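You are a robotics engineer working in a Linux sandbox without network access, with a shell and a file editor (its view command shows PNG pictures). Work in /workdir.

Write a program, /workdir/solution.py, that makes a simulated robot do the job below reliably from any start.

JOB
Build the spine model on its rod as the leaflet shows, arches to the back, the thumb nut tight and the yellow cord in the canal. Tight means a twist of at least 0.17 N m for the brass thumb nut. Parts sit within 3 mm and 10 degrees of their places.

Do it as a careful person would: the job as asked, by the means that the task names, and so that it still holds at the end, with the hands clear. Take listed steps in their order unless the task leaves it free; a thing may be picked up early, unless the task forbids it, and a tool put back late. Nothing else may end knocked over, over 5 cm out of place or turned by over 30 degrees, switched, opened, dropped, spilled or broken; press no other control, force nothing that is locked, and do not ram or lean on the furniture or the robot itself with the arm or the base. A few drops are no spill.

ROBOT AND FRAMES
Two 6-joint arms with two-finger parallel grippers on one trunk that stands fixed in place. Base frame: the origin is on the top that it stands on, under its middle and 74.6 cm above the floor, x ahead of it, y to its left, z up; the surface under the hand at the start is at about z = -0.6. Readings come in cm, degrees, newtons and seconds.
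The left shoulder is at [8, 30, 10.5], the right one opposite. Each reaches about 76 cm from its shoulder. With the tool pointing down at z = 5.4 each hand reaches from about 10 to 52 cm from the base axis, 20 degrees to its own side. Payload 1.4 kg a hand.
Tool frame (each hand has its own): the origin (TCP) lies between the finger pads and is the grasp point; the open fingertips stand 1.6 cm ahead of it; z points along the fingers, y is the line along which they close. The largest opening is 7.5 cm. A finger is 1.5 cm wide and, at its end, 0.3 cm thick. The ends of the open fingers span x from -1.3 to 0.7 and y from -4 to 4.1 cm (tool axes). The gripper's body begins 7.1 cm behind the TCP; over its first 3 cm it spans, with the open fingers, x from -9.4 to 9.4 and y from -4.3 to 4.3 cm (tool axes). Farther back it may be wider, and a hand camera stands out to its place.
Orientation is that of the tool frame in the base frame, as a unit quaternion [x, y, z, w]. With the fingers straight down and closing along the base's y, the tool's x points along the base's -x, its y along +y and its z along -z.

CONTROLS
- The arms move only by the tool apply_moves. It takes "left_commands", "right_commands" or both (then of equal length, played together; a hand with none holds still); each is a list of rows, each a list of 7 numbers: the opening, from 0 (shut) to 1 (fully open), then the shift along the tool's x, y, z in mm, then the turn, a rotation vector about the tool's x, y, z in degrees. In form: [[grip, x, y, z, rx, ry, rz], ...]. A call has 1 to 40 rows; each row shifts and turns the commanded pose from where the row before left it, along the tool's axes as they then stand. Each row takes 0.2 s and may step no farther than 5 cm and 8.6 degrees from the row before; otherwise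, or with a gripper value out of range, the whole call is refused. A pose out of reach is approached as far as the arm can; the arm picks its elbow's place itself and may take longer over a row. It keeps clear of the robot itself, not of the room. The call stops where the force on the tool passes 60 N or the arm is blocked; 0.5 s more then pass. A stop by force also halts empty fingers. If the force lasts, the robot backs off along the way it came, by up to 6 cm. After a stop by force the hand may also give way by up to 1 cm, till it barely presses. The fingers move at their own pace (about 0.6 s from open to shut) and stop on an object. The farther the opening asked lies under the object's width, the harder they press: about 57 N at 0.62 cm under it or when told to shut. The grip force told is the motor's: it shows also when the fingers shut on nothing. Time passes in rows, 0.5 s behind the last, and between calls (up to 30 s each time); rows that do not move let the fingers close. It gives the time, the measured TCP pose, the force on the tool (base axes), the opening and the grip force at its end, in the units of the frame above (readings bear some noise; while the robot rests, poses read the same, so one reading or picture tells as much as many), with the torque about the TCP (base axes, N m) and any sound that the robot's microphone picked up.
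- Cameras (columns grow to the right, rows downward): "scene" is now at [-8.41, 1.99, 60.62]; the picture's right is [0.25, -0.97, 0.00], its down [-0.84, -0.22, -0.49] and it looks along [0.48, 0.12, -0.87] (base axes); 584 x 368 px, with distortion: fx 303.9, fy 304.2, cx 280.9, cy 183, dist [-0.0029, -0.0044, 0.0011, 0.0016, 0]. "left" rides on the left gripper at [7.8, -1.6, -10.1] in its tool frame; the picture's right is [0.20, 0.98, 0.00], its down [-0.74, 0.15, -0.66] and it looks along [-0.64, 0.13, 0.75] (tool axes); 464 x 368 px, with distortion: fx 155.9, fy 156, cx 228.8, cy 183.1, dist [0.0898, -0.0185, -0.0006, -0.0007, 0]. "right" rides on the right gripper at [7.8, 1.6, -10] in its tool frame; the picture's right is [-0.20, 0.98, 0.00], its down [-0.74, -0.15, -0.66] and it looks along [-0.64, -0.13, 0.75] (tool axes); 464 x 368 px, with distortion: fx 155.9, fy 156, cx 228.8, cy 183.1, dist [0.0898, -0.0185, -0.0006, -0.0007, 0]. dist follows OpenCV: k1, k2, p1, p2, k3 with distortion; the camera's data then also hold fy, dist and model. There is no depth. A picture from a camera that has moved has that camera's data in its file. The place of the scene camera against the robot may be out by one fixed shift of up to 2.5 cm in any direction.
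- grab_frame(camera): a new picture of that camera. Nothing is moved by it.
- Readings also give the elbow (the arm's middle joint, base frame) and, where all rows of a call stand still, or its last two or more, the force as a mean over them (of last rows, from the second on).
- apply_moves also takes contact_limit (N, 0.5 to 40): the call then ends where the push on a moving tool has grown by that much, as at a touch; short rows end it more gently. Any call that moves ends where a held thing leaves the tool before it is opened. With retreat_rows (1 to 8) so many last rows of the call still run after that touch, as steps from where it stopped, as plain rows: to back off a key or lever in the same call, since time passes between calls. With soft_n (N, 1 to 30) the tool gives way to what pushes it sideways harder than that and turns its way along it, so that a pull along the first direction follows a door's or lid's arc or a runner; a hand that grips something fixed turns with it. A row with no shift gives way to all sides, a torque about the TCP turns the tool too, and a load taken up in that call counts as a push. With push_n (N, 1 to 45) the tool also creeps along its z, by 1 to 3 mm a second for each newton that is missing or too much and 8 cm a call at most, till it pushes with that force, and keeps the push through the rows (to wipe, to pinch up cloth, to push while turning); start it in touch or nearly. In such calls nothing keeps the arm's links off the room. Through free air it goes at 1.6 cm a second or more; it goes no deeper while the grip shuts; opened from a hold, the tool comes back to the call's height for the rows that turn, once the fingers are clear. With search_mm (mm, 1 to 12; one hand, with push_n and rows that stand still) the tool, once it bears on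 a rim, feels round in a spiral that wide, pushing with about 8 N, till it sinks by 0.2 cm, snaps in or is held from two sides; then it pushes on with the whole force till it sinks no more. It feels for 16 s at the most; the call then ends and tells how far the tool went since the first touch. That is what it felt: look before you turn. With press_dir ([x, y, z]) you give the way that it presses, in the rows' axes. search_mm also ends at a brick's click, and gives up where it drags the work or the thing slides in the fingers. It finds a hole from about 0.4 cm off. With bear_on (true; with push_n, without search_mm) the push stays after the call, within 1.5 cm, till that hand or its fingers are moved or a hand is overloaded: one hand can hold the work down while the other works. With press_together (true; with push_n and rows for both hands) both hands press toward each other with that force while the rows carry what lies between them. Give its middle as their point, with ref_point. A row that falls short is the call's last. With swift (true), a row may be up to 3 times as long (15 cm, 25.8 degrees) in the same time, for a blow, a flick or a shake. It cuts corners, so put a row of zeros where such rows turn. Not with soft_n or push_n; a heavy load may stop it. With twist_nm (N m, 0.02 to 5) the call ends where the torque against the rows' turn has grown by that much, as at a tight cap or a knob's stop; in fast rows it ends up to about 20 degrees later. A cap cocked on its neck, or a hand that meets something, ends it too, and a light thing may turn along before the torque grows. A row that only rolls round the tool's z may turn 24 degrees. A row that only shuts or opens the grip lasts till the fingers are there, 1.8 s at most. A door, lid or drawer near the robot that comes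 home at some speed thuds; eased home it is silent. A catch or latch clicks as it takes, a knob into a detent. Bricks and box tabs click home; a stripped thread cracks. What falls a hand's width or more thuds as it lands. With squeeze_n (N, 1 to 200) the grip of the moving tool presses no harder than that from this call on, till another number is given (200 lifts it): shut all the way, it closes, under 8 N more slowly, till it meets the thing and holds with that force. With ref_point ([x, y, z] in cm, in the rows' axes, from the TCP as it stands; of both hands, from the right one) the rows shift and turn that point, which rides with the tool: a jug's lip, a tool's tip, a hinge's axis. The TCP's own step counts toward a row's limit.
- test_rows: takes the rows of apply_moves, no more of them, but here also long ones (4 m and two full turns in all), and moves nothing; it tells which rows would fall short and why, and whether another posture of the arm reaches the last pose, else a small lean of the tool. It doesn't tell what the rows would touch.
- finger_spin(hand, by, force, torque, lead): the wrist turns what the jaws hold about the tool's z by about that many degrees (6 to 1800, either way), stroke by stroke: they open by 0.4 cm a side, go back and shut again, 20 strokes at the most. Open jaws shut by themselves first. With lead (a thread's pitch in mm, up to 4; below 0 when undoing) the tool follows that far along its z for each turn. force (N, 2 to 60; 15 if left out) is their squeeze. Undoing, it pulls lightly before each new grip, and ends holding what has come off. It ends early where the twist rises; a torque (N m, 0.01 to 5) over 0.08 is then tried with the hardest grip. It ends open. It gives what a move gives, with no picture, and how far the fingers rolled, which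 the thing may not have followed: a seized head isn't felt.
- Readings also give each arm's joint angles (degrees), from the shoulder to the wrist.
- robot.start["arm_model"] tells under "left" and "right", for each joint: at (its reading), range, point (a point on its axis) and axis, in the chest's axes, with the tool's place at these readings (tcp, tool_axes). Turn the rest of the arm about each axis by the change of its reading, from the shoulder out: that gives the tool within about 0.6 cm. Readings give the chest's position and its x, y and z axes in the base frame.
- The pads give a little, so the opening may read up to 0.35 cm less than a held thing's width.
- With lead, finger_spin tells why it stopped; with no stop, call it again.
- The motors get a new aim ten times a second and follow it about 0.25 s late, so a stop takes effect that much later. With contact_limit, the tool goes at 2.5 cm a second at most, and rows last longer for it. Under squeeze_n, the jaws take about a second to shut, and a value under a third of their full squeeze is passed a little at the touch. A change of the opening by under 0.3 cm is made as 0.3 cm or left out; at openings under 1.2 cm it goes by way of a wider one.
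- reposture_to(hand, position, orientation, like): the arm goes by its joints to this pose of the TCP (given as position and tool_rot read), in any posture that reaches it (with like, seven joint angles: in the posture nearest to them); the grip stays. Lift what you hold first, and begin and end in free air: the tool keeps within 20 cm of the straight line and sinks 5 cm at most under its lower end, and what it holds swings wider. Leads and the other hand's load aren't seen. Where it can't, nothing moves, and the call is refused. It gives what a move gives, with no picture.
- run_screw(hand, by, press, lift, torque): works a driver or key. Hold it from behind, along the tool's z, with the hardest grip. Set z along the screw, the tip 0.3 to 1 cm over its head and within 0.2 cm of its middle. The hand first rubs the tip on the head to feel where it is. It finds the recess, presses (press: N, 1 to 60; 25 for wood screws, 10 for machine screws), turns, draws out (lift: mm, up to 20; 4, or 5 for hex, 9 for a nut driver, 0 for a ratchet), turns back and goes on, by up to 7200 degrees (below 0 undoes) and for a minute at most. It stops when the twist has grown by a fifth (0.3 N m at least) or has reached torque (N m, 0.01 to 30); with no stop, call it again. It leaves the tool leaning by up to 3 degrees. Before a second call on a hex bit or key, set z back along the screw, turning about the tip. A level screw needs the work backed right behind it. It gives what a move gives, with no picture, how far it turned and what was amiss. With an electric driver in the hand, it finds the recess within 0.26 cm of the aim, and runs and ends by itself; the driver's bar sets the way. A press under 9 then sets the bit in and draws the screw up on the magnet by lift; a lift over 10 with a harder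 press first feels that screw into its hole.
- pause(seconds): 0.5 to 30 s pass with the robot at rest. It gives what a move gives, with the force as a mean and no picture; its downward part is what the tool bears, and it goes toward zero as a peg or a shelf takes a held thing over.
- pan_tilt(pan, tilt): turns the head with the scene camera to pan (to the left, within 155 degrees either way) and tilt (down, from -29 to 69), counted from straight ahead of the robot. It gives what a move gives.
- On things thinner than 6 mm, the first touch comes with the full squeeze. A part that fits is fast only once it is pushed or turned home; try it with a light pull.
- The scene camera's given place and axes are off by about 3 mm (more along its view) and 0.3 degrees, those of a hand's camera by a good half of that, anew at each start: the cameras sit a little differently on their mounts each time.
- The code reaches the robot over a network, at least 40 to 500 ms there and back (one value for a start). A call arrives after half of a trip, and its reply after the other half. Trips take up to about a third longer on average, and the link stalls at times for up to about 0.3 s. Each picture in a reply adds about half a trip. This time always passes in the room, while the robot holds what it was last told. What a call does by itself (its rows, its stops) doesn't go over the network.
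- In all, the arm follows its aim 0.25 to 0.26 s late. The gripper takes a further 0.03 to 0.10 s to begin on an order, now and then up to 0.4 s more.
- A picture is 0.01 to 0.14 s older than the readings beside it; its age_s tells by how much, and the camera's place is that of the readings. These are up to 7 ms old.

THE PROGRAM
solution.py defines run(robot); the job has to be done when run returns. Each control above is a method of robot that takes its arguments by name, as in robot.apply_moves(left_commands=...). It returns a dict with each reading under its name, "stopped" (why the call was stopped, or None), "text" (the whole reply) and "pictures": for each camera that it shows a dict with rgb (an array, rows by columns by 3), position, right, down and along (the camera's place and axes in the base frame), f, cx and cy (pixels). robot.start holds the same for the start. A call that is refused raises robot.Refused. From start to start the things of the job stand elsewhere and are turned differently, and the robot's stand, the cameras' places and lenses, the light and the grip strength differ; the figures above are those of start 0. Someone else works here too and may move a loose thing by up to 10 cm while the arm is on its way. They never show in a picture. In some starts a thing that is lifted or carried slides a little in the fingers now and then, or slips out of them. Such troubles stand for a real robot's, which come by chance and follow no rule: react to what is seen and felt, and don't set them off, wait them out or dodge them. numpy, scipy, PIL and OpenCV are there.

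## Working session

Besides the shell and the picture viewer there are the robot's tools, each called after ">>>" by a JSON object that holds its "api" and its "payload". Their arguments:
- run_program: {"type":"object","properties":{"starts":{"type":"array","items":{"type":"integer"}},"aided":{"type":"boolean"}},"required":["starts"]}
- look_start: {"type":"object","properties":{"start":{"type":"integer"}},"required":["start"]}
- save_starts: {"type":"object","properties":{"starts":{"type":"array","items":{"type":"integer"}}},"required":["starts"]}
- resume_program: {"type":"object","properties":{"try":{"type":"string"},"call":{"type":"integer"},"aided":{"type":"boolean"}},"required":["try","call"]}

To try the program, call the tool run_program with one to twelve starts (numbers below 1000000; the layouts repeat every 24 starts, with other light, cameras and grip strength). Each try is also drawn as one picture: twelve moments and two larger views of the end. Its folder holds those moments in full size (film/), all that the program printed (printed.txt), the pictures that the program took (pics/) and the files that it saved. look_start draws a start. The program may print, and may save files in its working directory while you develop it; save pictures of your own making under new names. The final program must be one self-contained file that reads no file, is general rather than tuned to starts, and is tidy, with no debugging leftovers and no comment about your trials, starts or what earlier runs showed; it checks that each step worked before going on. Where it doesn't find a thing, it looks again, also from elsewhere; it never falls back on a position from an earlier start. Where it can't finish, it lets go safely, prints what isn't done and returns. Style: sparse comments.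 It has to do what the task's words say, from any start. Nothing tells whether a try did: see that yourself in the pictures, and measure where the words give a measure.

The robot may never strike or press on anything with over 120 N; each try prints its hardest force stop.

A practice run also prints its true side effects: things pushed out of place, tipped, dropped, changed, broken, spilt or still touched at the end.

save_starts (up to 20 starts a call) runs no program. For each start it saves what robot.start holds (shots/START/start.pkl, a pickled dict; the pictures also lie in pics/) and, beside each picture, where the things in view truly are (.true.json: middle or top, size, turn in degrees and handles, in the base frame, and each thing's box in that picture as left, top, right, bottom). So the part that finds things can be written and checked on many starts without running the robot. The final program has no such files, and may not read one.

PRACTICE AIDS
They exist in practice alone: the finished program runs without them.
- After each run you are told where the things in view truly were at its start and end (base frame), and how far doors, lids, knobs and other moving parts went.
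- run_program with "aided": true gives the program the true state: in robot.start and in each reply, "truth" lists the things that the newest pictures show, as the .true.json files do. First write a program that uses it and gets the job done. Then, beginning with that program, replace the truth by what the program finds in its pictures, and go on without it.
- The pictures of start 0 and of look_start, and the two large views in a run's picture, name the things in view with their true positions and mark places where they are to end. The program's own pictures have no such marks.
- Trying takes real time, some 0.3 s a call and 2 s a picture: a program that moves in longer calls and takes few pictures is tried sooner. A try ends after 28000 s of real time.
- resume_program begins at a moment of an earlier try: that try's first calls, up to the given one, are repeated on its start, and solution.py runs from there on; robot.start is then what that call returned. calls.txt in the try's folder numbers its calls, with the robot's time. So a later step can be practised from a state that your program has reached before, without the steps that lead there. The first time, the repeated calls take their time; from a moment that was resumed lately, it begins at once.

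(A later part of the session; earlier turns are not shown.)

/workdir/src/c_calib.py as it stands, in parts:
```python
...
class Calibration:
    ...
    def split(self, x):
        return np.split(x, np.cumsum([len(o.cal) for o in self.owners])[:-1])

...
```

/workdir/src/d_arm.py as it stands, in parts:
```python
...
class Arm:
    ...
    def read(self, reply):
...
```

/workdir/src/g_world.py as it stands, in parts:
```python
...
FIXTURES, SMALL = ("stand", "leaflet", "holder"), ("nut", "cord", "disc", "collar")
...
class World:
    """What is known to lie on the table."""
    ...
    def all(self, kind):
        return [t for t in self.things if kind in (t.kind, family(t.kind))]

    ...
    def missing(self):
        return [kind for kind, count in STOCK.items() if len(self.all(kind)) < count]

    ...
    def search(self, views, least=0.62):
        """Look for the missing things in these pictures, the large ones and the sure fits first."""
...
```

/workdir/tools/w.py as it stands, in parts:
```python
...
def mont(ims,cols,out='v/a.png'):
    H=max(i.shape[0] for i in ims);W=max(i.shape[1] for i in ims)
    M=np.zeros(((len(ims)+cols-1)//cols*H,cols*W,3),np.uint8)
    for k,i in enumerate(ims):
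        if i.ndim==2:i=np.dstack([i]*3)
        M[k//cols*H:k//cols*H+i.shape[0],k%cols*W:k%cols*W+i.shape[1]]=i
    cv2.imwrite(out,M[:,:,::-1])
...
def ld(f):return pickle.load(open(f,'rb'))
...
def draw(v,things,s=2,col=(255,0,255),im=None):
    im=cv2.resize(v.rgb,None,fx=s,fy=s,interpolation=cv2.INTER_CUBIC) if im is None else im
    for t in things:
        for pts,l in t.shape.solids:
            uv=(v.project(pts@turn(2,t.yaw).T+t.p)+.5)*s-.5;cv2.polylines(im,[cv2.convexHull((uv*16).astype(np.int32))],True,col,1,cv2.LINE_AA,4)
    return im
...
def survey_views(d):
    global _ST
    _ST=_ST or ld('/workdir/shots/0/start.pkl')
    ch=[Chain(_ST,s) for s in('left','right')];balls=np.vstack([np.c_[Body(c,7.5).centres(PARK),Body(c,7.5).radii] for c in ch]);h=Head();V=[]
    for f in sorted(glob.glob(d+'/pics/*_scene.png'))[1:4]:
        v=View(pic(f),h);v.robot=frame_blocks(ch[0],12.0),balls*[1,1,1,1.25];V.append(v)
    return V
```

>>> {"api": "run_program", "payload": {"starts": [340,341,342,343,344,345,346,347,348,349,350,351]}}

```text
start 340: the program ran to its end; ended at 1418 s after 791 calls; force stops 0; side effects: none; picture: runs/065_start340/film.png
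truly, at the start (base frame, cm): spinal disc middle [28.6, 36.0, 0.3], turned 159.0 degrees; red tipped vertebra middle [37.0, 44.4, 1.2], turned -1.0 degrees; spinal disc middle [13.4, -0.6, 0.3], turned -51.0 degrees; orange tipped vertebra middle [13.2, 43.1, 1.2], turned 138.0 degrees; spinal disc middle [16.9, 8.3, 0.3], turned 167.0 degrees; yellow tipped vertebra middle [17.6, 70.7, 1.1], turned -9.0 degrees; spinal disc middle [49.8, 8.6, 0.3], turned 49.0 degrees; green tipped vertebra middle [16.7, 19.9, 1.1], turned 63.0 degrees; spinal disc middle [25.9, 6.0, 0.3], turned 42.0 degrees; blue tipped vertebra middle [57.3, 72.1, 1.1], turned -4.0 degrees; spinal disc middle [49.0, -1.5, 0.3], turned -176.0 degrees; purple tipped vertebra middle [15.9, 59.2, 1.0], turned 98.0 degrees; black collar middle [41.4, -4.0, 0.3], turned 30.0 degrees; spinal cord model middle [43.8, -0.8, 0.7], turned 179.0 degrees; brass thumb nut middle [37.9, 5.0, 0.6], turned -35.0 degrees; spine stand middle [35.7, 20.8, 13.5], turned -90.0 degrees
truly, at the end (base frame, cm): spinal disc middle [34.0, 20.8, 9.2], turned 84.0 degrees; red tipped vertebra middle [36.7, 20.6, 7.5], turned -96.0 degrees; spinal disc middle [34.0, 20.8, 22.0], turned 82.0 degrees; orange tipped vertebra middle [36.7, 20.5, 10.8], turned -97.0 degrees; spinal disc middle [34.0, 20.8, 18.9], turned -98.0 degrees; yellow tipped vertebra middle [36.7, 20.5, 14.1], turned -98.0 degrees; spinal disc middle [34.0, 20.9, 5.9], turned 84.0 degrees; green tipped vertebra middle [36.8, 20.4, 17.3], turned -98.0 degrees; spinal disc middle [34.0, 20.9, 15.7], turned 82.0 degrees; blue tipped vertebra middle [36.8, 20.5, 20.4], turned -98.0 degrees; spinal disc middle [34.0, 20.8, 12.4], turned -96.0 degrees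; purple tipped vertebra middle [36.8, 20.4, 23.5], turned -98.0 degrees; black collar middle [34.0, 20.9, 25.0], turned 45.0 degrees; spinal cord model middle [36.7, 20.7, 21.8], turned 109.0 degrees; brass thumb nut middle [34.0, 20.8, 26.2], turned 117.0 degrees
Trouble: the stand has moved
The model is built.

start 341: the program ran to its end; ended at 1254 s after 305 calls; force stops 0; side effects: none; picture: runs/065_start341/film.png
truly, at the start (base frame, cm): spinal disc middle [8.6, -7.2, -0.1], turned 17.0 degrees; red tipped vertebra middle [35.4, 31.8, 0.8], turned 62.0 degrees; spinal disc middle [42.0, -11.7, -0.1], turned -24.0 degrees; orange tipped vertebra middle [12.2, 49.3, 0.8], turned 123.0 degrees; spinal disc middle [29.9, -12.6, -0.1], turned -14.0 degrees; yellow tipped vertebra middle [28.3, 62.7, 0.7], turned -150.0 degrees; spinal disc middle [12.7, 13.7, -0.1], turned -111.0 degrees; green tipped vertebra middle [47.3, 27.1, 0.7], turned 77.0 degrees; spinal disc middle [50.2, -14.3, -0.1], turned -24.0 degrees; blue tipped vertebra middle [48.1, 50.1, 0.7], turned -76.0 degrees; spinal disc middle [52.2, 0.9, -0.1], turned -62.0 degrees; purple tipped vertebra middle [17.5, 29.9, 0.6], turned -35.0 degrees; black collar middle [38.3, -0.4, -0.1], turned -48.0 degrees; spinal cord model middle [53.3, -14.5, 0.7], turned 92.0 degrees; brass thumb nut middle [40.5, -6.4, 0.2], turned 175.0 degrees; cord holder middle [39.2, -25.8, 3.4], turned -97.0 degrees
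truly, at the end (base frame, cm): spinal disc middle [8.6, -7.2, -0.1], turned 17.0 degrees; red tipped vertebra middle [35.4, 31.8, 0.8], turned 62.0 degrees; spinal disc middle [42.0, -11.7, -0.1], turned -24.0 degrees; orange tipped vertebra middle [12.2, 49.3, 0.8], turned 123.0 degrees; spinal disc middle [29.9, -12.6, -0.1], turned -14.0 degrees; yellow tipped vertebra middle [28.3, 62.7, 0.7], turned -150.0 degrees; spinal disc middle [12.7, 13.7, -0.1], turned -111.0 degrees; green tipped vertebra middle [47.3, 27.1, 0.7], turned 77.0 degrees; spinal disc middle [50.2, -14.3, -0.1], turned -24.0 degrees; blue tipped vertebra middle [48.1, 50.1, 0.7], turned -76.0 degrees; spinal disc middle [52.2, 0.9, -0.1], turned -62.0 degrees; purple tipped vertebra middle [17.5, 29.9, 0.6], turned -35.0 degrees; black collar middle [38.3, -0.4, -0.1], turned -48.0 degrees; spinal cord model middle [53.3, -14.5, 0.7], turned 92.0 degrees; brass thumb nut middle [40.5, -6.4, 0.2], turned 175.0 degrees
Trouble: no way to take the disc
Trouble: no way to take the disc
Trouble: no way to take the disc
Trouble: no way to take the disc
Trouble: no way to take the disc
Trouble: no way to take the disc
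Trouble: no way to take the disc
Trouble: no way to take the disc
Not done: mounting the disc, mounting the red, mounting the disc, mounting the orange, mounting the disc, mounting the yellow, mounting the disc, mounting the green, mounting the disc, mounting the blue, mounting the disc, mounting the purple, mounting the collar, mounting the nut, tightening the nut, laying the cord.

start 342: the program ran to its end; ended at 810 s after 408 calls; force stops 0; side effects: none; picture: runs/065_start342/film.png
truly, at the start (base frame, cm): spinal disc middle [52.2, -1.8, -0.1], turned -79.0 degrees; red tipped vertebra middle [45.8, 50.5, 0.8], turned -88.0 degrees; spinal disc middle [11.4, 13.6, -0.1], turned 111.0 degrees; orange tipped vertebra middle [33.0, 34.7, 0.8], turned -107.0 degrees; spinal disc middle [49.4, -14.3, -0.1], turned -41.0 degrees; yellow tipped vertebra middle [14.6, 62.6, 0.8], turned 35.0 degrees; spinal disc middle [22.4, -18.9, -0.1], turned -57.0 degrees; green tipped vertebra middle [45.5, 35.9, 0.7], turned 91.0 degrees; spinal disc middle [32.8, -13.9, -0.1], turned 157.0 degrees; blue tipped vertebra middle [44.6, 62.6, 0.7], turned 11.0 degrees; spinal disc middle [57.6, 16.2, -0.1], turned -142.0 degrees; purple tipped vertebra middle [20.2, 46.1, 0.6], turned 162.0 degrees; black collar middle [19.3, -6.3, 0.0], turned 49.0 degrees; spinal cord model middle [47.7, -3.0, 0.3], turned -111.0 degrees; brass thumb nut middle [7.0, -4.6, 0.2], turned 114.0 degrees; cord holder middle [41.9, -22.6, 3.4], turned -96.0 degrees
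truly, at the end (base frame, cm): spinal disc middle [36.7, 17.3, 5.5], turned -97.0 degrees; red tipped vertebra middle [39.4, 16.9, 7.2], turned -97.0 degrees; spinal disc middle [36.7, 17.2, 15.3], turned 84.0 degrees; orange tipped vertebra middle [39.5, 17.0, 10.5], turned -97.0 degrees; spinal disc middle [36.8, 17.2, 8.8], turned 84.0 degrees; yellow tipped vertebra middle [39.5, 16.9, 13.7], turned -96.0 degrees; spinal disc middle [36.8, 17.2, 18.5], turned 85.0 degrees; green tipped vertebra middle [39.5, 16.9, 16.9], turned -97.0 degrees; spinal disc middle [36.7, 17.3, 12.1], turned -98.0 degrees; blue tipped vertebra middle [39.6, 17.0, 20.1], turned -96.0 degrees; spinal disc middle [57.6, 16.2, -0.1], turned -142.0 degrees; purple tipped vertebra middle [20.2, 46.1, 0.6], turned 162.0 degrees; black collar middle [19.3, -6.3, 0.0], turned 49.0 degrees; spinal cord model middle [21.3, 6.1, 0.3], turned -5.0 degrees; brass thumb nut middle [7.0, -4.6, 0.2], turned 114.0 degrees
Trouble: the left arm stopped: stopped in row 6 (left hand): the held thing left the tool; the commanded pose is now the measured one
Trouble: no way to take the disc
Trouble: no way to take the disc
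Trouble: no way to take the disc
Trouble: no way to take the disc
Trouble: no way to take the disc
Trouble: no way to take the disc
Trouble: no way to take the disc
Trouble: no way to take the disc
Not done: mounting the disc, mounting the purple, mounting the collar, mounting the nut, tightening the nut, laying the cord.

start 343: the program ran to its end; ended at 1283 s after 790 calls; force stops 0; side effects: none; picture: runs/065_start343/film.png
truly, at the start (base frame, cm): spinal disc middle [34.3, -65.4, -0.5], turned 158.0 degrees; red tipped vertebra middle [37.9, 10.4, 0.4], turned -162.0 degrees; spinal disc middle [24.6, -65.9, -0.5], turned 98.0 degrees; orange tipped vertebra middle [20.5, -15.9, 0.4], turned 145.0 degrees; spinal disc middle [30.8, -35.3, -0.5], turned -142.0 degrees; yellow tipped vertebra middle [14.2, 16.3, 0.4], turned -93.0 degrees; spinal disc middle [42.1, -57.9, -0.5], turned 150.0 degrees; green tipped vertebra middle [38.9, -3.6, 0.3], turned 91.0 degrees; spinal disc middle [60.9, -30.2, -0.5], turned 7.0 degrees; blue tipped vertebra middle [25.7, 26.2, 0.3], turned -4.0 degrees; purple tipped vertebra middle [28.4, 5.8, 0.2], turned -175.0 degrees; spinal cord model middle [41.1, -35.6, -0.1], turned 75.0 degrees; brass thumb nut middle [58.9, -23.9, -0.2], turned 75.0 degrees; spine stand middle [38.6, -18.5, 12.8], turned -84.0 degrees; cord holder middle [51.1, -56.4, 3.0], turned -84.0 degrees; leaflet middle [60.6, 3.6, 12.4], turned -78.0 degrees
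truly, at the end (base frame, cm): spinal disc middle [37.4, -18.6, 18.1], turned -87.0 degrees; red tipped vertebra middle [40.1, -18.4, 6.8], turned -84.0 degrees; spinal disc middle [37.4, -18.6, 21.2], turned 93.0 degrees; orange tipped vertebra middle [40.1, -18.4, 10.0], turned -85.0 degrees; spinal disc middle [37.4, -18.6, 8.4], turned -85.0 degrees; yellow tipped vertebra middle [40.2, -18.4, 13.3], turned -87.0 degrees; spinal disc middle [37.5, -18.6, 14.9], turned -86.0 degrees; green tipped vertebra middle [40.2, -18.4, 16.5], turned -87.0 degrees; spinal disc middle [37.4, -18.6, 5.1], turned -84.0 degrees; blue tipped vertebra middle [40.2, -18.4, 19.7], turned -86.0 degrees; spinal disc middle [37.4, -18.6, 11.7], turned -85.0 degrees; purple tipped vertebra middle [40.2, -18.4, 22.7], turned -87.0 degrees; black collar middle [37.4, -18.5, 24.3], turned -100.0 degrees; spinal cord model middle [40.2, -18.3, 21.1], turned 110.0 degrees; brass thumb nut middle [37.4, -18.6, 25.4], turned 147.0 degrees
Trouble: the green sticks on the rod
The model is built.

start 344: the program ran to its end; ended at 1389 s after 846 calls; force stops 0; side effects: none; picture: runs/065_start344/film.png
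truly, at the start (base frame, cm): spinal disc middle [42.8, -5.7, -0.3], turned -57.0 degrees; red tipped vertebra middle [51.3, 45.7, 0.6], turned -123.0 degrees; spinal disc middle [29.1, -41.1, -0.3], turned 55.0 degrees; orange tipped vertebra middle [10.7, 10.0, 0.6], turned 9.0 degrees; spinal disc middle [53.0, -12.3, -0.3], turned 176.0 degrees; yellow tipped vertebra middle [35.6, 51.5, 0.5], turned 57.0 degrees; spinal disc middle [48.5, -21.5, -0.3], turned -108.0 degrees; green tipped vertebra middle [39.2, 30.3, 0.5], turned 142.0 degrees; spinal disc middle [42.3, -15.0, -0.3], turned 173.0 degrees; blue tipped vertebra middle [54.0, 58.8, 0.5], turned 18.0 degrees; spinal disc middle [27.9, -9.2, -0.3], turned 25.0 degrees; purple tipped vertebra middle [24.6, 30.5, 0.4], turned -158.0 degrees; black collar middle [18.3, -7.6, -0.3], turned 134.0 degrees; spinal cord model middle [54.2, -9.0, 0.1], turned 112.0 degrees; brass thumb nut middle [12.9, -14.9, 0.0], turned 70.0 degrees; cord holder middle [36.3, -29.2, 3.2], turned -102.0 degrees
truly, at the end (base frame, cm): red tipped vertebra middle [37.8, 10.2, 6.9], turned -104.0 degrees; spinal disc middle [35.2, 10.9, 21.4], turned -105.0 degrees; orange tipped vertebra middle [37.8, 10.2, 10.2], turned -105.0 degrees; spinal disc middle [35.2, 10.9, 8.5], turned 75.0 degrees; yellow tipped vertebra middle [37.9, 10.3, 13.5], turned -103.0 degrees; spinal disc middle [35.2, 10.9, 18.3], turned 76.0 degrees; green tipped vertebra middle [37.9, 10.3, 16.7], turned -104.0 degrees; spinal disc middle [35.2, 10.9, 11.8], turned -105.0 degrees; blue tipped vertebra middle [37.9, 10.2, 19.9], turned -105.0 degrees; spinal disc middle [35.2, 10.9, 15.1], turned 76.0 degrees; purple tipped vertebra middle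 [37.9, 10.1, 22.9], turned -106.0 degrees; black collar middle [35.2, 11.0, 24.4], turned -172.0 degrees; spinal cord model middle [38.0, 10.4, 21.2], turned 72.0 degrees; brass thumb nut middle [35.2, 10.9, 25.6], turned -61.0 degrees
The model is built.

start 345: the program ran to its end; ended at 1279 s after 680 calls; force stops 0; side effects: none; picture: runs/065_start345/film.png
truly, at the start (base frame, cm): spinal disc middle [16.4, 3.7, -0.5], turned 99.0 degrees; red tipped vertebra middle [39.9, 31.4, 0.4], turned 15.0 degrees; spinal disc middle [45.0, -17.9, -0.5], turned -59.0 degrees; orange tipped vertebra middle [22.7, 35.3, 0.4], turned 99.0 degrees; spinal disc middle [16.2, -15.4, -0.5], turned -91.0 degrees; yellow tipped vertebra middle [31.1, 55.7, 0.3], turned 48.0 degrees; spinal disc middle [41.8, -7.6, -0.5], turned 101.0 degrees; green tipped vertebra middle [49.0, 0.5, 0.3], turned 165.0 degrees; spinal disc middle [25.4, -1.4, -0.5], turned -161.0 degrees; blue tipped vertebra middle [45.2, 46.0, 0.3], turned -27.0 degrees; spinal disc middle [34.4, -3.3, -0.5], turned 2.0 degrees; purple tipped vertebra middle [20.3, 17.0, 0.2], turned -146.0 degrees; black collar middle [18.1, -3.9, -0.5], turned -132.0 degrees; spinal cord model middle [38.3, -29.2, -0.1], turned 174.0 degrees; brass thumb nut middle [28.8, -10.1, -0.2], turned -81.0 degrees; cord holder middle [43.8, -30.9, 3.0], turned -85.0 degrees
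truly, at the end (base frame, cm): spinal disc middle [35.5, 10.6, 18.1], turned 75.0 degrees; red tipped vertebra middle [38.1, 10.0, 6.8], turned -104.0 degrees; spinal disc middle [35.6, 10.6, 14.9], turned 76.0 degrees; orange tipped vertebra middle [38.2, 10.0, 10.1], turned -104.0 degrees; spinal disc middle [35.5, 10.7, 21.3], turned -104.0 degrees; yellow tipped vertebra middle [38.2, 10.0, 13.3], turned -104.0 degrees; spinal disc middle [35.5, 10.6, 8.4], turned -104.0 degrees; green tipped vertebra middle [38.2, 10.0, 16.5], turned -104.0 degrees; spinal disc middle [35.5, 10.7, 11.7], turned -104.0 degrees; blue tipped vertebra middle [38.2, 10.0, 19.7], turned -104.0 degrees; spinal disc middle [35.5, 10.6, 5.1], turned 75.0 degrees; purple tipped vertebra middle [38.3, 10.0, 22.8], turned -104.0 degrees; black collar middle [35.5, 10.7, 24.3], turned -48.0 degrees; spinal cord model middle [38.4, 10.2, 21.1], turned 88.0 degrees; brass thumb nut middle [35.5, 10.6, 25.4], turned -52.0 degrees
The model is built.

start 346: the program ran to its end; ended at 1168 s after 692 calls; force stops 0; side effects: none; picture: runs/065_start346/film.png
truly, at the start (base frame, cm): spinal disc middle [37.5, -0.6, 0.2], turned 38.0 degrees; red tipped vertebra middle [31.6, 36.5, 1.1], turned -102.0 degrees; spinal disc middle [50.5, 7.1, 0.2], turned -8.0 degrees; orange tipped vertebra middle [15.7, 7.8, 1.1], turned -171.0 degrees; spinal disc middle [16.9, -13.8, 0.2], turned -17.0 degrees; yellow tipped vertebra middle [24.3, 58.1, 1.0], turned 68.0 degrees; spinal disc middle [30.8, -11.2, 0.2], turned 67.0 degrees; green tipped vertebra middle [42.4, 29.3, 1.0], turned 86.0 degrees; spinal disc middle [14.9, 27.6, 0.2], turned -126.0 degrees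; blue tipped vertebra middle [36.4, 53.2, 1.0], turned -22.0 degrees; spinal disc middle [43.5, -7.4, 0.2], turned -108.0 degrees; purple tipped vertebra middle [17.7, 36.7, 0.9], turned 75.0 degrees; black collar middle [17.0, -24.2, 0.2], turned -31.0 degrees; spinal cord model middle [46.4, -2.6, 0.6], turned -163.0 degrees; brass thumb nut middle [46.1, -20.3, 0.5], turned -72.0 degrees; cord holder middle [36.9, -25.0, 3.7], turned -99.0 degrees
truly, at the end (base frame, cm): spinal disc middle [33.4, 15.2, 9.1], turned 77.0 degrees; red tipped vertebra middle [36.0, 14.6, 7.5], turned -105.0 degrees; spinal disc middle [33.4, 15.2, 5.8], turned 76.0 degrees; orange tipped vertebra middle [36.0, 14.6, 10.8], turned -104.0 degrees; spinal disc middle [33.4, 15.3, 22.0], turned 75.0 degrees; yellow tipped vertebra middle [36.1, 14.6, 14.0], turned -104.0 degrees; spinal disc middle [33.3, 15.3, 15.6], turned 77.0 degrees; green tipped vertebra middle [36.0, 14.6, 17.3], turned -104.0 degrees; spinal disc middle [33.4, 15.3, 18.8], turned -104.0 degrees; blue tipped vertebra middle [36.1, 14.6, 20.4], turned -104.0 degrees; spinal disc middle [33.4, 15.3, 12.4], turned -105.0 degrees; purple tipped vertebra middle [36.1, 14.5, 23.5], turned -106.0 degrees; black collar middle [33.3, 15.3, 25.0], turned 39.0 degrees; spinal cord model middle [36.0, 14.9, 21.8], turned 101.0 degrees; brass thumb nut middle [33.4, 15.3, 26.1], turned 10.0 degrees
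Trouble: the stand has moved
The model is built.

start 347: the program ran to its end; ended at 1293 s after 735 calls; force stops 0; side effects: none; picture: runs/065_start347/film.png
truly, at the start (base frame, cm): spinal disc middle [21.2, -10.0, -0.1], turned -29.0 degrees; red tipped vertebra middle [41.5, 21.5, 0.8], turned -84.0 degrees; spinal disc middle [45.1, -21.2, -0.1], turned 75.0 degrees; orange tipped vertebra middle [11.4, 13.5, 0.8], turned 126.0 degrees; yellow tipped vertebra middle [26.0, 25.5, 0.8], turned -125.0 degrees; spinal disc middle [37.2, -29.9, -0.1], turned -5.0 degrees; green tipped vertebra middle [41.0, 9.7, 0.7], turned -63.0 degrees; spinal disc middle [21.0, -23.5, -0.1], turned -42.0 degrees; blue tipped vertebra middle [40.0, 35.5, 0.7], turned -109.0 degrees; spinal disc middle [49.3, -12.6, -0.1], turned 71.0 degrees; purple tipped vertebra middle [18.0, 1.3, 0.6], turned -98.0 degrees; black collar middle [35.0, -39.7, 0.0], turned -14.0 degrees; spinal cord model middle [50.4, -32.3, 0.3], turned 148.0 degrees; brass thumb nut middle [28.6, -23.8, 0.2], turned -179.0 degrees; cord holder middle [45.9, -47.4, 3.4], turned -88.0 degrees; leaflet middle [58.7, 17.6, 12.8], turned -91.0 degrees
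truly, at the end (base frame, cm): spinal disc middle [35.1, -8.8, 15.3], turned -89.0 degrees; red tipped vertebra middle [37.7, -8.7, 7.2], turned -89.0 degrees; spinal disc middle [35.0, -8.7, 8.8], turned 92.0 degrees; orange tipped vertebra middle [37.8, -8.6, 10.5], turned -88.0 degrees; spinal disc middle [35.0, -8.7, 21.7], turned -89.0 degrees; yellow tipped vertebra middle [37.8, -8.6, 13.7], turned -88.0 degrees; spinal disc middle [35.1, -8.8, 12.1], turned -88.0 degrees; green tipped vertebra middle [37.9, -8.7, 17.0], turned -89.0 degrees; spinal disc middle [35.0, -8.8, 18.5], turned 92.0 degrees; blue tipped vertebra middle [37.8, -8.7, 20.1], turned -89.0 degrees; purple tipped vertebra middle [37.9, -8.6, 23.2], turned -88.0 degrees; black collar middle [35.0, -8.7, 24.7], turned 16.0 degrees; spinal cord model middle [37.8, -9.0, 21.5], turned 90.0 degrees; brass thumb nut middle [35.1, -8.7, 25.9], turned 173.0 degrees
Trouble: the right arm stopped: stopped in row 13 (right hand): the held thing left the tool; the commanded pose is now the measured one
The model is built.

start 348: the program ran to its end; ended at 1246 s after 724 calls; force stops 0; side effects: none; picture: runs/065_start348/film.png
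truly, at the start (base frame, cm): spinal disc middle [53.6, -14.8, -0.2], turned 21.0 degrees; red tipped vertebra middle [38.5, 54.0, 0.6], turned -44.0 degrees; spinal disc middle [18.6, -16.3, -0.2], turned 16.0 degrees; orange tipped vertebra middle [7.8, 48.2, 0.6], turned 91.0 degrees; spinal disc middle [20.0, -27.7, -0.2], turned -13.0 degrees; yellow tipped vertebra middle [14.6, 68.3, 0.6], turned 76.0 degrees; spinal disc middle [12.3, 19.8, -0.2], turned -154.0 degrees; green tipped vertebra middle [33.8, 41.4, 0.6], turned -89.0 degrees; spinal disc middle [18.9, 30.1, -0.2], turned -138.0 degrees; blue tipped vertebra middle [39.6, 67.4, 0.6], turned -9.0 degrees; spinal disc middle [22.4, 14.8, -0.2], turned 81.0 degrees; purple tipped vertebra middle [21.8, 39.4, 0.5], turned 78.0 degrees; black collar middle [12.3, -6.9, -0.2], turned 166.0 degrees; spinal cord model middle [50.1, 14.9, 0.2], turned 98.0 degrees; brass thumb nut middle [47.9, 10.0, 0.1], turned 52.0 degrees; spine stand middle [33.9, 21.6, 13.0], turned -86.0 degrees
truly, at the end (base frame, cm): spinal disc middle [32.7, 21.4, 15.2], turned 94.0 degrees; red tipped vertebra middle [35.4, 21.7, 7.0], turned -85.0 degrees; spinal disc middle [32.7, 21.5, 18.4], turned 94.0 degrees; orange tipped vertebra middle [35.4, 21.7, 10.3], turned -85.0 degrees; spinal disc middle [32.7, 21.4, 21.5], turned 92.0 degrees; yellow tipped vertebra middle [35.5, 21.7, 13.6], turned -85.0 degrees; spinal disc middle [32.7, 21.4, 12.0], turned -85.0 degrees; green tipped vertebra middle [35.5, 21.6, 16.8], turned -87.0 degrees; spinal disc middle [32.7, 21.4, 8.7], turned 94.0 degrees; blue tipped vertebra middle [35.5, 21.4, 20.0], turned -90.0 degrees; spinal disc middle [32.8, 21.4, 5.4], turned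 94.0 degrees; purple tipped vertebra middle [35.5, 21.7, 23.1], turned -86.0 degrees; black collar middle [32.7, 21.4, 24.6], turned -111.0 degrees; spinal cord model middle [35.4, 21.3, 21.4], turned 67.0 degrees; brass thumb nut middle [32.7, 21.5, 25.7], turned 27.0 degrees
The model is built.

start 349: the program ran to its end; ended at 1302 s after 773 calls; force stops 0; side effects: none; picture: runs/065_start349/film.png
truly, at the start (base frame, cm): spinal disc middle [25.8, -2.1, 0.3], turned 131.0 degrees; red tipped vertebra middle [47.2, 45.0, 1.2], turned 90.0 degrees; spinal disc middle [41.8, -16.3, 0.3], turned 19.0 degrees; orange tipped vertebra middle [20.0, 35.3, 1.2], turned 130.0 degrees; spinal disc middle [47.0, -29.2, 0.3], turned 101.0 degrees; yellow tipped vertebra middle [23.8, 55.1, 1.2], turned -57.0 degrees; spinal disc middle [58.4, 2.9, 0.3], turned -6.0 degrees; green tipped vertebra middle [42.7, 34.4, 1.1], turned 90.0 degrees; spinal disc middle [40.0, -1.9, 0.3], turned 144.0 degrees; blue tipped vertebra middle [41.0, 63.8, 1.1], turned -134.0 degrees; spinal disc middle [27.0, -27.5, 0.3], turned 139.0 degrees; purple tipped vertebra middle [17.7, 17.8, 1.0], turned 69.0 degrees; black collar middle [14.2, -19.5, 0.4], turned 127.0 degrees; spinal cord model middle [16.3, -11.9, 0.7], turned 44.0 degrees; brass thumb nut middle [20.8, 9.3, 0.6], turned -85.0 degrees; cord holder middle [37.7, -24.8, 3.8], turned -99.0 degrees
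truly, at the end (base frame, cm): spinal disc middle [34.2, 15.2, 12.4], turned -100.0 degrees; red tipped vertebra middle [36.8, 14.7, 7.6], turned -101.0 degrees; spinal disc middle [34.1, 15.2, 15.7], turned 78.0 degrees; orange tipped vertebra middle [36.9, 14.7, 10.8], turned -101.0 degrees; spinal disc middle [34.2, 15.2, 18.9], turned -100.0 degrees; yellow tipped vertebra middle [36.9, 14.7, 14.1], turned -101.0 degrees; spinal disc middle [34.2, 15.2, 9.2], turned 81.0 degrees; green tipped vertebra middle [36.9, 14.7, 17.3], turned -100.0 degrees; spinal disc middle [34.2, 15.2, 5.9], turned -99.0 degrees; blue tipped vertebra middle [36.9, 14.7, 20.5], turned -100.0 degrees; spinal disc middle [34.2, 15.2, 22.0], turned -100.0 degrees; purple tipped vertebra middle [36.9, 14.8, 23.5], turned -99.0 degrees; black collar middle [34.1, 15.3, 25.1], turned -144.0 degrees; spinal cord model middle [37.0, 14.7, 21.9], turned 86.0 degrees; brass thumb nut middle [34.2, 15.2, 26.2], turned 125.0 degrees
The model is built.

start 350: the program ran to its end; ended at 1447 s after 773 calls; force stops 0; side effects: none; picture: runs/065_start350/film.png
truly, at the start (base frame, cm): spinal disc middle [46.5, -34.0, -0.3], turned 146.0 degrees; red tipped vertebra middle [14.6, -7.9, 0.6], turned 120.0 degrees; spinal disc middle [57.9, -26.3, -0.3], turned -103.0 degrees; orange tipped vertebra middle [21.1, -24.2, 0.6], turned -48.0 degrees; spinal disc middle [30.7, -40.5, -0.3], turned 131.0 degrees; yellow tipped vertebra middle [17.4, 20.8, 0.5], turned 17.0 degrees; spinal disc middle [53.1, -14.8, -0.3], turned -154.0 degrees; green tipped vertebra middle [43.7, 1.6, 0.5], turned -48.0 degrees; spinal disc middle [38.7, -34.9, -0.3], turned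 -105.0 degrees; blue tipped vertebra middle [34.4, 25.9, 0.5], turned -141.0 degrees; spinal disc middle [29.7, -56.9, -0.3], turned -6.0 degrees; purple tipped vertebra middle [30.3, 13.6, 0.4], turned -69.0 degrees; black collar middle [52.9, -30.1, -0.3], turned -11.0 degrees; spinal cord model middle [39.5, -48.7, 0.1], turned -152.0 degrees; spine stand middle [38.5, -17.7, 12.9], turned -83.0 degrees; leaflet middle [60.7, 11.4, 12.5], turned -83.0 degrees
truly, at the end (base frame, cm): spinal disc middle [37.5, -18.0, 11.8], turned 93.0 degrees; red tipped vertebra middle [40.1, -17.7, 6.9], turned -86.0 degrees; spinal disc middle [37.5, -17.9, 5.3], turned -86.0 degrees; orange tipped vertebra middle [40.2, -17.7, 10.2], turned -86.0 degrees; spinal disc middle [37.5, -18.0, 18.3], turned 94.0 degrees; yellow tipped vertebra middle [40.2, -17.7, 13.5], turned -86.0 degrees; spinal disc middle [37.4, -17.9, 8.5], turned 94.0 degrees; green tipped vertebra middle [40.2, -17.7, 16.7], turned -86.0 degrees; spinal disc middle [37.5, -18.0, 15.1], turned -86.0 degrees; blue tipped vertebra middle [40.2, -17.7, 19.9], turned -86.0 degrees; spinal disc middle [37.4, -17.9, 21.4], turned 94.0 degrees; purple tipped vertebra middle [40.3, -17.8, 22.9], turned -88.0 degrees; black collar middle [37.4, -17.9, 24.4], turned -19.0 degrees; spinal cord model middle [40.3, -17.5, 21.2], turned 107.0 degrees; brass thumb nut middle [37.5, -17.9, 25.6], turned -83.0 degrees
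Trouble: the fingers missed the disc
The model is built.

start 351: the program ran to its end; ended at 1128 s after 667 calls; force stops 0; side effects: none; picture: runs/065_start351/film.png
truly, at the start (base frame, cm): spinal disc middle [53.7, -31.6, -0.4], turned 20.0 degrees; red tipped vertebra middle [39.8, 16.0, 0.4], turned -76.0 degrees; spinal disc middle [36.8, -55.5, -0.4], turned 14.0 degrees; orange tipped vertebra middle [20.0, -3.8, 0.4], turned -41.0 degrees; spinal disc middle [25.7, -30.1, -0.4], turned -159.0 degrees; yellow tipped vertebra middle [19.7, 33.7, 0.4], turned 55.0 degrees; spinal disc middle [55.1, -14.3, -0.4], turned -39.0 degrees; green tipped vertebra middle [41.4, 4.1, 0.4], turned 86.0 degrees; spinal disc middle [24.1, -58.0, -0.4], turned 2.0 degrees; blue tipped vertebra middle [36.7, 31.0, 0.4], turned -69.0 degrees; spinal disc middle [49.0, -23.8, -0.4], turned 29.0 degrees; purple tipped vertebra middle [25.6, 14.2, 0.3], turned 160.0 degrees; black collar middle [38.9, -32.0, -0.4], turned 72.0 degrees; spinal cord model middle [59.6, -50.1, 0.0], turned -169.0 degrees; brass thumb nut middle [28.7, -47.4, -0.1], turned 85.0 degrees; leaflet middle [59.7, 15.7, 12.4], turned -81.0 degrees
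truly, at the end (base frame, cm): spinal disc middle [36.5, -12.4, 11.8], turned 100.0 degrees; red tipped vertebra middle [39.2, -11.9, 6.8], turned -81.0 degrees; spinal disc middle [36.5, -12.4, 18.2], turned 100.0 degrees; orange tipped vertebra middle [39.2, -12.0, 10.1], turned -80.0 degrees; spinal disc middle [36.5, -12.4, 15.0], turned -81.0 degrees; yellow tipped vertebra middle [39.2, -12.0, 13.4], turned -82.0 degrees; spinal disc middle [36.5, -12.4, 5.2], turned -80.0 degrees; green tipped vertebra middle [39.2, -12.0, 16.6], turned -81.0 degrees; spinal disc middle [36.5, -12.4, 21.3], turned 99.0 degrees; blue tipped vertebra middle [39.3, -12.0, 19.8], turned -82.0 degrees; spinal disc middle [36.6, -12.4, 8.5], turned 99.0 degrees; purple tipped vertebra middle [39.3, -11.9, 22.9], turned -80.0 degrees; black collar middle [36.5, -12.4, 24.4], turned 85.0 degrees; spinal cord model middle [39.5, -12.1, 21.2], turned 108.0 degrees; brass thumb nut middle [36.5, -12.4, 25.5], turned 124.0 degrees
The model is built.
```

```bash
cd /workdir; sed -n '/^def pic(/,$p' tools/w.py; sed -n 1,135p src/g_world.py
```

```text
def pic(f):
    d=json.load(open(f[:-4]+'.json'));d['rgb']=cv2.imread(f)[:,:,::-1].copy();return d
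_ST=None
def survey_views(d):
    global _ST
    _ST=_ST or ld('/workdir/shots/0/start.pkl')
    ch=[Chain(_ST,s) for s in('left','right')];balls=np.vstack([np.c_[Body(c,7.5).centres(PARK),Body(c,7.5).radii] for c in ch]);h=Head();V=[]
    for f in sorted(glob.glob(d+'/pics/*_scene.png'))[1:4]:
        v=View(pic(f),h);v.robot=frame_blocks(ch[0],12.0),balls*[1,1,1,1.25];V.append(v)
    return V


STOCK = {"stand": 1, "leaflet": 1, "holder": 1, "vertebra": 6, "nut": 1, "cord": 1, "disc": 6, "collar": 1}
FIXTURES, SMALL = ("stand", "leaflet", "holder"), ("nut", "cord", "disc", "collar")
TABLE_SIZE = np.array([80, 120])
SURE = 0.7


def table_pose(views):
    """The middle and the yaw of the rectangle along whose edges the top's green falls off most."""
    centre, half, falls, fits = vec(35, 0, 0), 120, 0, []
    for view in views:
        image, valid, _ = overhead(view, open_pixels(view, []), centre, half, 1.0)
        slopes = np.clip(np.gradient(np.log(image + 10) @ [-0.6, 1, -0.4]), -0.06, 0.06) * cv2.erode(valid, None)
        falls = falls - np.gradient(slopes[0], axis=0) - np.gradient(slopes[1], axis=1)
    for yaw in range(-45, 45):
        inside = cv2.blur(ndimage.rotate(cv2.GaussianBlur(falls, (0, 0), 2), yaw, reshape=False, order=1), (TABLE_SIZE + 1).tolist())
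        fits.append((inside.max(), yaw, np.unravel_index(inside.argmax(), inside.shape)))
    _, yaw, (y, x) = max(fits)
    return centre + turn(2, yaw) @ vec(x - half, y - half, 0), yaw


def shows(view, mask, thing):
    eye = view.p - thing.p
    if unit(eye)[2] < 0.45 or norm(eye) / view.matrix[0, 0] > 0.3 + 0.01 * thing.shape.radius:
        return False
    pixels = view.project(thing.placed(thing.shape.points))[None].astype(np.float32)
    return cv2.remap(mask, pixels, None, cv2.INTER_NEAREST).mean() > (0.7 if thing.kind in FIXTURES else 0.92)


def hue(colour):
    return bearing(colour @ np.array([[1, 0], [-0.5, 0.866], [-0.5, -0.866]]))


class World:
    """What is known to lie on the table."""

    def __init__(self, views):
        self.middle, self.yaw = table_pose(views)
        self.things, self.refuted, self.knocks = [], [], []

    def all(self, kind):
        return [t for t in self.things if kind in (t.kind, family(t.kind))]

    def parts(self):
        return [t for t in self.things if t.kind not in FIXTURES and t.p[2] < SACRUM_TOP / 2]

    def missing(self):
        return [kind for kind, count in STOCK.items() if len(self.all(kind)) < count]

    def lacking(self):
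        return [kind for kind in self.missing() if kind not in FIXTURES]

    def inset(self, points):
        """How far inside the table's edge the points lie."""
        return (TABLE_SIZE / 2 - abs((points - self.middle) @ turn(2, self.yaw))[..., :2]).min(-1)

    def blocks(self, *skip):
        return [b for t in self.things if t not in skip for b in t.blocks()]

    def obstacles(self, *skip):
        left = heading(self.yaw + 90)
        furniture = [block(self.middle + side * left, top, self.yaw, (99, 50)) for side, top in ((-112, 99), (120, 15))]
        return self.blocks(*skip) + furniture + self.knocks

    def mask(self, view, *skip):
        key = np.array(self.blocks(*skip)).tobytes()
        if key not in view.masks:
            view.masks = dict(list(view.masks.items())[-2:])
            view.masks[key] = open_pixels(view, [t for t in self.things if t not in skip])
        return view.masks[key]

    def mask_for(self, view, thing):
        """Where nothing can hide the thing; of the parts, only the cord can lie on a disc."""
        if thing.kind in FIXTURES:
            return self.mask(view, *[t for t in self.things if t.p[2] < SACRUM_TOP])
        return self.mask(view, *[t for t in self.parts() if (t.kind, thing.kind) != ("cord", "disc")])

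    def seeds(self, view, mask, kind):
        """The places on the table that stand out most in the thing's own colour."""
        shape, cell = SHAPES[kind], 0.5
        image, valid, points = overhead(view, mask, self.middle + shape.height * UP, 150, cell)
        rays = view.p - points
        valid = (valid > 0) & (self.inset(points) > 1) & (unit(rays)[..., 2] > 0.35) & (norm(rays) < 0.45 * view.matrix[0, 0])
        if not valid.any():
            return []
        table = np.median(image[valid], 0)
        image[~valid] = table
        ground = table if kind in FIXTURES else cv2.medianBlur(image.astype(np.uint8), 31)
        likeness = ((image - ground) @ OPPONENT) @ unit((shape.colours[TOP] - shape.colours[TABLE]) @ OPPONENT)
        likeness = cv2.GaussianBlur(likeness, (0, 0), min(0.25 * shape.width, 4) / cell + 0.5) * valid
        peaks = (likeness == ndimage.maximum_filter(likeness, int(shape.radius / cell) + 5)) & (likeness > 4)
        return points[peaks][np.argsort(-likeness[peaks])[:4 if kind in FIXTURES else 2 * STOCK[kind] + 6]] * [1, 1, 0]

    def candidates(self, view, kind):
        mask = self.mask(view, *self.things if kind == "leaflet" else ())
        radius = {"stand": 8, "leaflet": 20, "cord": 4}.get(kind, 0.6 * SHAPES[kind].width)
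        for p in self.seeds(view, self.mask(view), kind):
            thing = locate(view, mask, Thing(kind, p, self.yaw), radius, 32 if kind in ("stand", "leaflet") else 180)
            if kind == "leaflet":
                thing = locate(view, mask, thing, 12, 16)  # its outline changes with the place it is seen at
            if thing.score > 0.45:
                thing = identify(view, mask, thing, 3) if kind == "vertebra" else thing
                thing.score -= max(0.55 - unit(view.p - thing.p)[2], 0)
                yield thing

    def taken(self, found, *skip):
        """Whether another thing of its family is known to lie there."""
        return any(norm(t.p - found.p) < 2.6 for t in self.all(family(found.kind)) if t not in skip)

    def seek(self, views, kind, least):
        found = [list(self.candidates(view, kind)) for view in views]

        def backing(thing):
            return sum(sorted(max([t.score for t in seen if norm(t.p - thing.p) < 3], default=0) for seen in found)[-3:])

        for thing in sorted(itertools.chain(*found), key=lambda t: -t.score - 0.2 * backing(t)):
            doubt = 0.1 * sum(family(t.kind) == kind and norm(t.p - thing.p) < 4 for t in self.refuted)
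            blocks = self.blocks(*[t for t in self.things if {t.kind, kind} == {"cord", "disc"}])
            apart = block_distance(thing.p, blocks + views[0].robot[0]) > (3 if kind in FIXTURES else -0.4)
            if kind == "leaflet":
                apart = apart and all(block_distance(t.p, thing.blocks()) > 6 for t in self.all("stand"))
            if kind in self.missing() and thing.score > least + doubt and apart and not self.taken(thing):
                good, shown = self.sightings(views, thing, 2)
                if len(good) >= 0.4 * shown or kind in FIXTURES:
                    self.things.append(thing)

    def search(self, views, least=0.62):
        """Look for the missing things in these pictures, the large ones and the sure fits first."""
        for kind in self.missing():
            self.seek(views, kind, SURE if kind in SMALL else least)
        for kind in self.missing():
            if kind in SMALL and least < SURE:
                self.seek(views, kind, least)
        self.name_vertebrae()
```

```bash
cd /workdir && sed -n '135,$p' src/g_world.py | sed '/def upside_down/,$d'; sed -n '/def survey/,/def look(/p;/def explore/,$p' src/h_rig.py
```

```text
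        self.name_vertebrae()

    def sightings(self, views, thing, radius):
        """The good fits of a thing in the pictures that should show it, and the number of these pictures."""
        masks = [self.mask_for(view, thing) for view in views]
        fits = [(v, locate(v, mask, thing, radius, 16)) for v, mask in zip(views, masks) if shows(v, mask, thing)]
        return [(view, fit) for view, fit in fits if fit.score > 0.55], len(fits)

    def review(self, views, radius):
        """Place each thing by all the pictures that should show it; drop a part where most of them don't."""
        sightings = []
        for thing in list(self.things):
            good, shown = self.sightings(views, thing, radius * (4 if thing.kind == "leaflet" else 1))
            if len(good) <= 0.39 * shown and thing.kind not in FIXTURES:
                self.things.remove(thing)
            elif good:
                weights = [(t.score - 0.5) * (v.matrix[0, 0] * v.p[2] / norm(v.p - t.p) ** 2) ** 2 for v, t in good]
                for name in ("p", "yaw", "score", "colours"):
                    setattr(thing, name, np.average([getattr(t, name) for _, t in good], 0, weights))
                sightings.append(good)
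                if self.taken(thing, thing):
                    self.things.remove(thing)
        self.name_vertebrae()
        return sightings

    def revise(self, views):
        """Forget the doubtful parts and look for them anew."""
        self.review(views, 1.0)
        self.things = [t for t in self.things if t.kind in FIXTURES or t.score > SURE]
        self.search(views)

    def track(self, view):
        """Follow the parts that this picture shows to have been moved."""
        for thing in self.parts():
            mask = self.mask_for(view, thing)
            if shows(view, mask, thing) and locate(view, mask, thing, 1.5, 16).score < 0.5:
                found = locate(view, self.mask(view, thing), thing, 11)
                if found.score > SURE and not self.taken(found, thing):
                    thing.p, thing.yaw = found.p, found.yaw

    def survey(self):
        for arm in self.arms:
            self.fold(arm)
        views = [self.scene(pan) for pan in (40, -40, 0)]
        self.world = World(views)
        self.world.search(views)
        if set(FIXTURES) & set(self.world.missing()):
            views += [self.scene(*way) for way in ((20, 45), (-20, 66), (5, 58))]
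            self.world.search(views, 0.55)
        if not self.world.all("stand"):
            raise Trouble("the stand is not in sight")
        return views

    def dance(self, arm, count):
        """Pictures from postures that differ as much as they can."""
        q = self.lookouts(arm, 500, (-20, 20, 11, -75, -10, -20), (65, 45, 26, 75, 50, 20))
        chosen = list(q[:1])
        while len(chosen) < min(count, len(q)):
            chosen.append(q[norm((q[:, None] - chosen) * [1, 1, 1, 1, 1, 0.5]).min(1).argmax()])
        return self.tour(arm, chosen)

    def calibrate(self, views, radii):
        for view in views:
            self.calibration.add(view)
        error = self.calibration.solve()
        for radius in radii:
            self.calibration.mark(self.world.review(self.calibration.views, radius))
            error = self.calibration.solve()
        for arm in self.arms:
            own = [v for v in self.calibration.views if v.owner is arm.chain and v.opening > Arm.SPAN - 0.2]
            arm.middle[1] = finger_middle(own) if own else 0
        return error

    def hidden(self, eyes, points):
        """Whether something tall stands between the eyes and the points."""
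        blocks = [b for b in self.world.blocks() + frame_blocks(self.arms[0].chain) if b[-1] > 2.7]
        return np.min([block_distance(points + t * (eyes - points), blocks) for t in np.linspace(0, 1, 12)], 0) < 1

    def eye(self, arm):
        return np.array([7.8, -1.6 * arm.chain.mirror, -10.05])

    def look(self, arm, thing, near, earlier):
    def explore(self):
        """Look with the hands at the least seen places on the table till all parts are found."""
        cells = vec(np.arange(-36, 37, 3), np.arange(-57, 58, 3)[:, None], 0.5).reshape(-1, 3)
        cells = cells @ turn(2, self.world.yaw).T + self.world.middle
        self.rest()
        views, unseen, options = [self.scene()], np.ones(len(cells)), []
        for _ in range(16):
            view = views[-1]
            self.world.search([view], SURE)
            if not self.world.lacking():
                return
            mask = cv2.erode(self.world.mask(view, *self.world.parts()), np.ones((13, 13)), borderValue=0)
            shown = cv2.remap(mask, view.project(cells)[None].astype(np.float32), None, cv2.INTER_NEAREST)[0]
            unseen *= 1 - 0.9 * shown * (unit(view.p - cells)[:, 2] > 0.45)
            options = options or [option for arm in self.arms for option in self.outlooks(arm, cells)]
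            seen, arm, q = max(options, key=lambda option: option[0] @ unseen)
            unseen *= 1 - 0.5 * seen
            views += self.tour(arm, [q])
        self.world.search(views, 0.56)
```

```bash
cd /workdir && cat > /tmp/t.py <<'E'
exec(open('/workdir/tools/w.py').read())
L=ld('v/layouts.pkl');ims=[]
for n in(341,342):
    V=survey_views(f'/workdir/runs/065_start{n}');W=World(V);W.search(V)
    print(n,W.middle,W.yaw,'true',L[n%24][:2],[(t[0],t[1][:2].round()) for t in L[n%24][2] if t[0] in FIXTURES])
    print(' '.join(f'{t.kind[:3]}({t.p[0]:.0f},{t.p[1]:.0f}){t.score:.2f}' for t in W.things),W.missing())
    ims+=[draw(v,[t for t in W.things if t.kind in FIXTURES],1) for v in V[:2]]
mont(ims,2)
E
python3 /tmp/t.py
```

```text
341 [32.24 14.3   0.  ] -5 true (array([34.38, 15.04,  0.  ]), -7.0) [('holder', array([ 39., -26.])), ('stand', array([34., 14.])), ('leaflet', array([64., 35.]))]
red(38,32)0.70 gre(51,28)0.70 yel(27,67)0.63 nut(40,-7)0.77 col(38,-1)0.86 dis(8,-8)0.64 ['stand', 'leaflet', 'holder', 'vertebra', 'cord', 'disc']
342 [36.88 17.9   0.  ] -6 true (array([36.68, 18.54,  0.  ]), -7.0) [('holder', array([ 42., -23.])), ('stand', array([37., 18.])), ('leaflet', array([67., 43.]))]
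sta(38,18)0.87 lea(69,46)0.84 hol(43,-23)0.81 ora(32,37)0.88 red(45,52)0.89 gre(50,37)0.83 pur(22,50)0.82 blu(47,61)0.80 yel(17,62)0.82 nut(8,-4)0.85 cor(47,-2)0.79 dis(34,-14)0.90 dis(12,15)0.90 dis(23,-19)0.89 dis(51,-14)0.88 dis(59,17)0.85 dis(54,-1)0.82 col(20,-6)0.78 []
```

View /workdir/v/a.png

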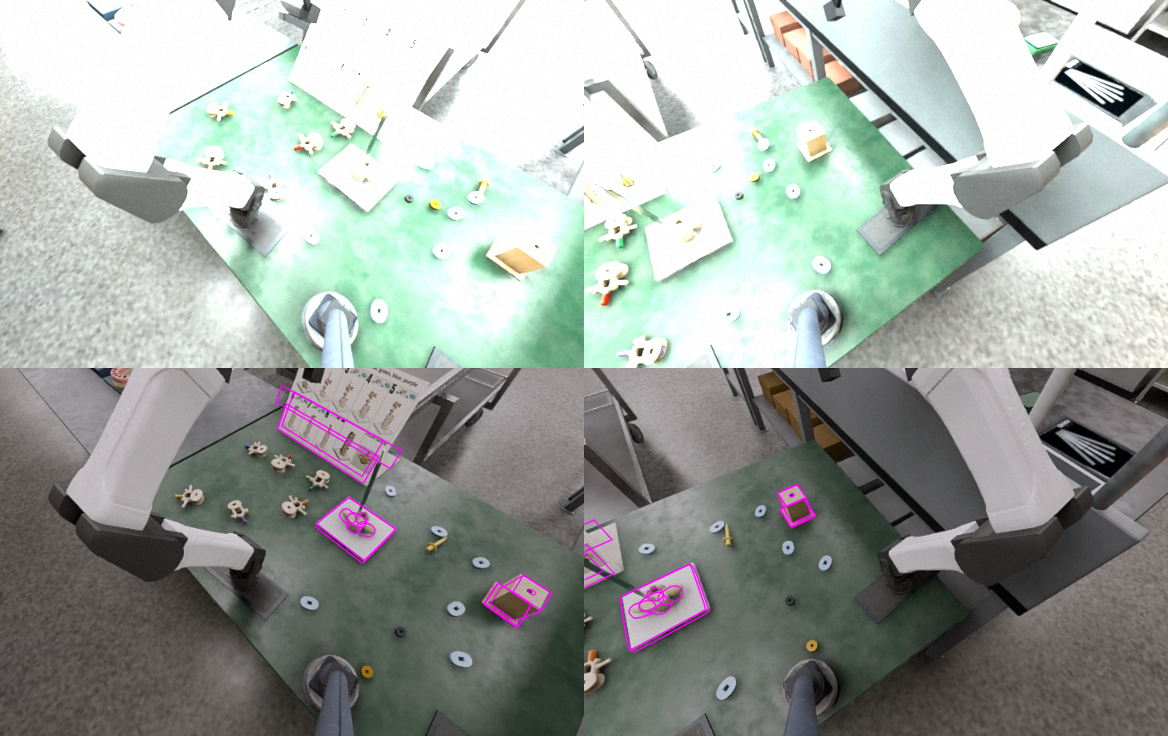

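```bash
cd /workdir; cat > /tmp/t.py <<'E'
exec(open('/workdir/tools/w.py').read())
R={}
for d in sorted(glob.glob('/workdir/runs/*_start*'))+glob.glob('/workdir/shots/*'):
    n=int(d.split('start')[-1].split('/')[-1])
    if n in R:continue
    fs=[glob.glob(d+f'/pics/000_{c}.png') for c in('scene','left','right')]
    if not all(fs):continue
    r=[]
    for f in fs:
        im=cv2.imread(f[0]).astype(float);r+=[(im.min(2)>248).mean()*100,np.median(im[...,1])]
    R[n]=r
print(len(R));A=np.array(list(R.values()));N=np.array(list(R))
for c in range(3):
    print([(int(N[i]),int(A[i,2*c]),int(A[i,2*c+1])) for i in np.argsort(-A[:,2*c])[:8]],np.percentile(A[:,2*c+1],[0,5,50,95,100]))
fs=sorted(glob.glob('/workdir/runs/065_start341/pics/*.png'),key=lambda f:int(os.path.basename(f).split('_')[0]))
print([(os.path.basename(f)[:5],int(np.median(cv2.imread(f)[...,1]))) for f in fs[:40]])
g=lambda c,k:cv2.imread([f for f in fs if c in f][k])[:,:,::-1]
mont([g('scene',0),g('left',3),g('scene',6),g('right',3)],2)
E
python3 /tmp/t.py
```

```text
141
[(341, 33, 250), (7, 5, 161), (326, 1, 142), (344, 0, 140), (216, 0, 124), (235, 0, 143), (238, 0, 138), (340, 0, 104)] [ 84.  89. 107. 143. 250.]
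[(239, 17, 195), (15, 13, 150), (302, 9, 189), (7, 9, 172), (20, 2, 172), (3, 1, 155), (115, 1, 146), (119, 0, 180)] [ 79. 104. 128. 162. 195.]
[(59, 8, 165), (220, 1, 128), (222, 1, 145), (235, 1, 162), (262, 1, 144), (268, 1, 120), (232, 1, 148), (12, 1, 128)] [ 87.  99. 122. 160. 168.]
[('000_s', 250), ('000_l', 138), ('000_r', 113), ('008_s', 253), ('010_s', 251), ('012_s', 252), ('015_s', 254), ('017_s', 250), ('019_s', 252), ('022_r', 145), ('024_r', 113), ('027_r', 104), ('029_r', 116), ('032_r', 145), ('034_r', 138), ('037_r', 126), ('038_s', 252), ('040_s', 252), ('043_r', 134), ('046_r', 97), ('048_r', 140), ('051_r', 108), ('053_r', 110), ('056_r', 124), ('058_r', 111), ('061_r', 106), ('063_r', 102), ('065_r', 142), ('068_r', 94), ('071_r', 134), ('074_r', 115), ('076_r', 99), ('079_r', 103), ('081_r', 98), ('086_s', 252), ('087_s', 252), ('089_r', 126), ('092_r', 132), ('094_r', 101), ('096_r', 122)]Traceback (most recent call last):
  File "/tmp/t.py", line 18, in <module>
    mont([g('scene',0),g('left',3),g('scene',6),g('right',3)],2)
                       ~^^^^^^^^^^
  File "/tmp/t.py", line 17, in <lambda>
    g=lambda c,k:cv2.imread([f for f in fs if c in f][k])[:,:,::-1]
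                            ~~~~~~~~~~~~~~~~~~~~~~~~~^^^
IndexError: list index out of range
```

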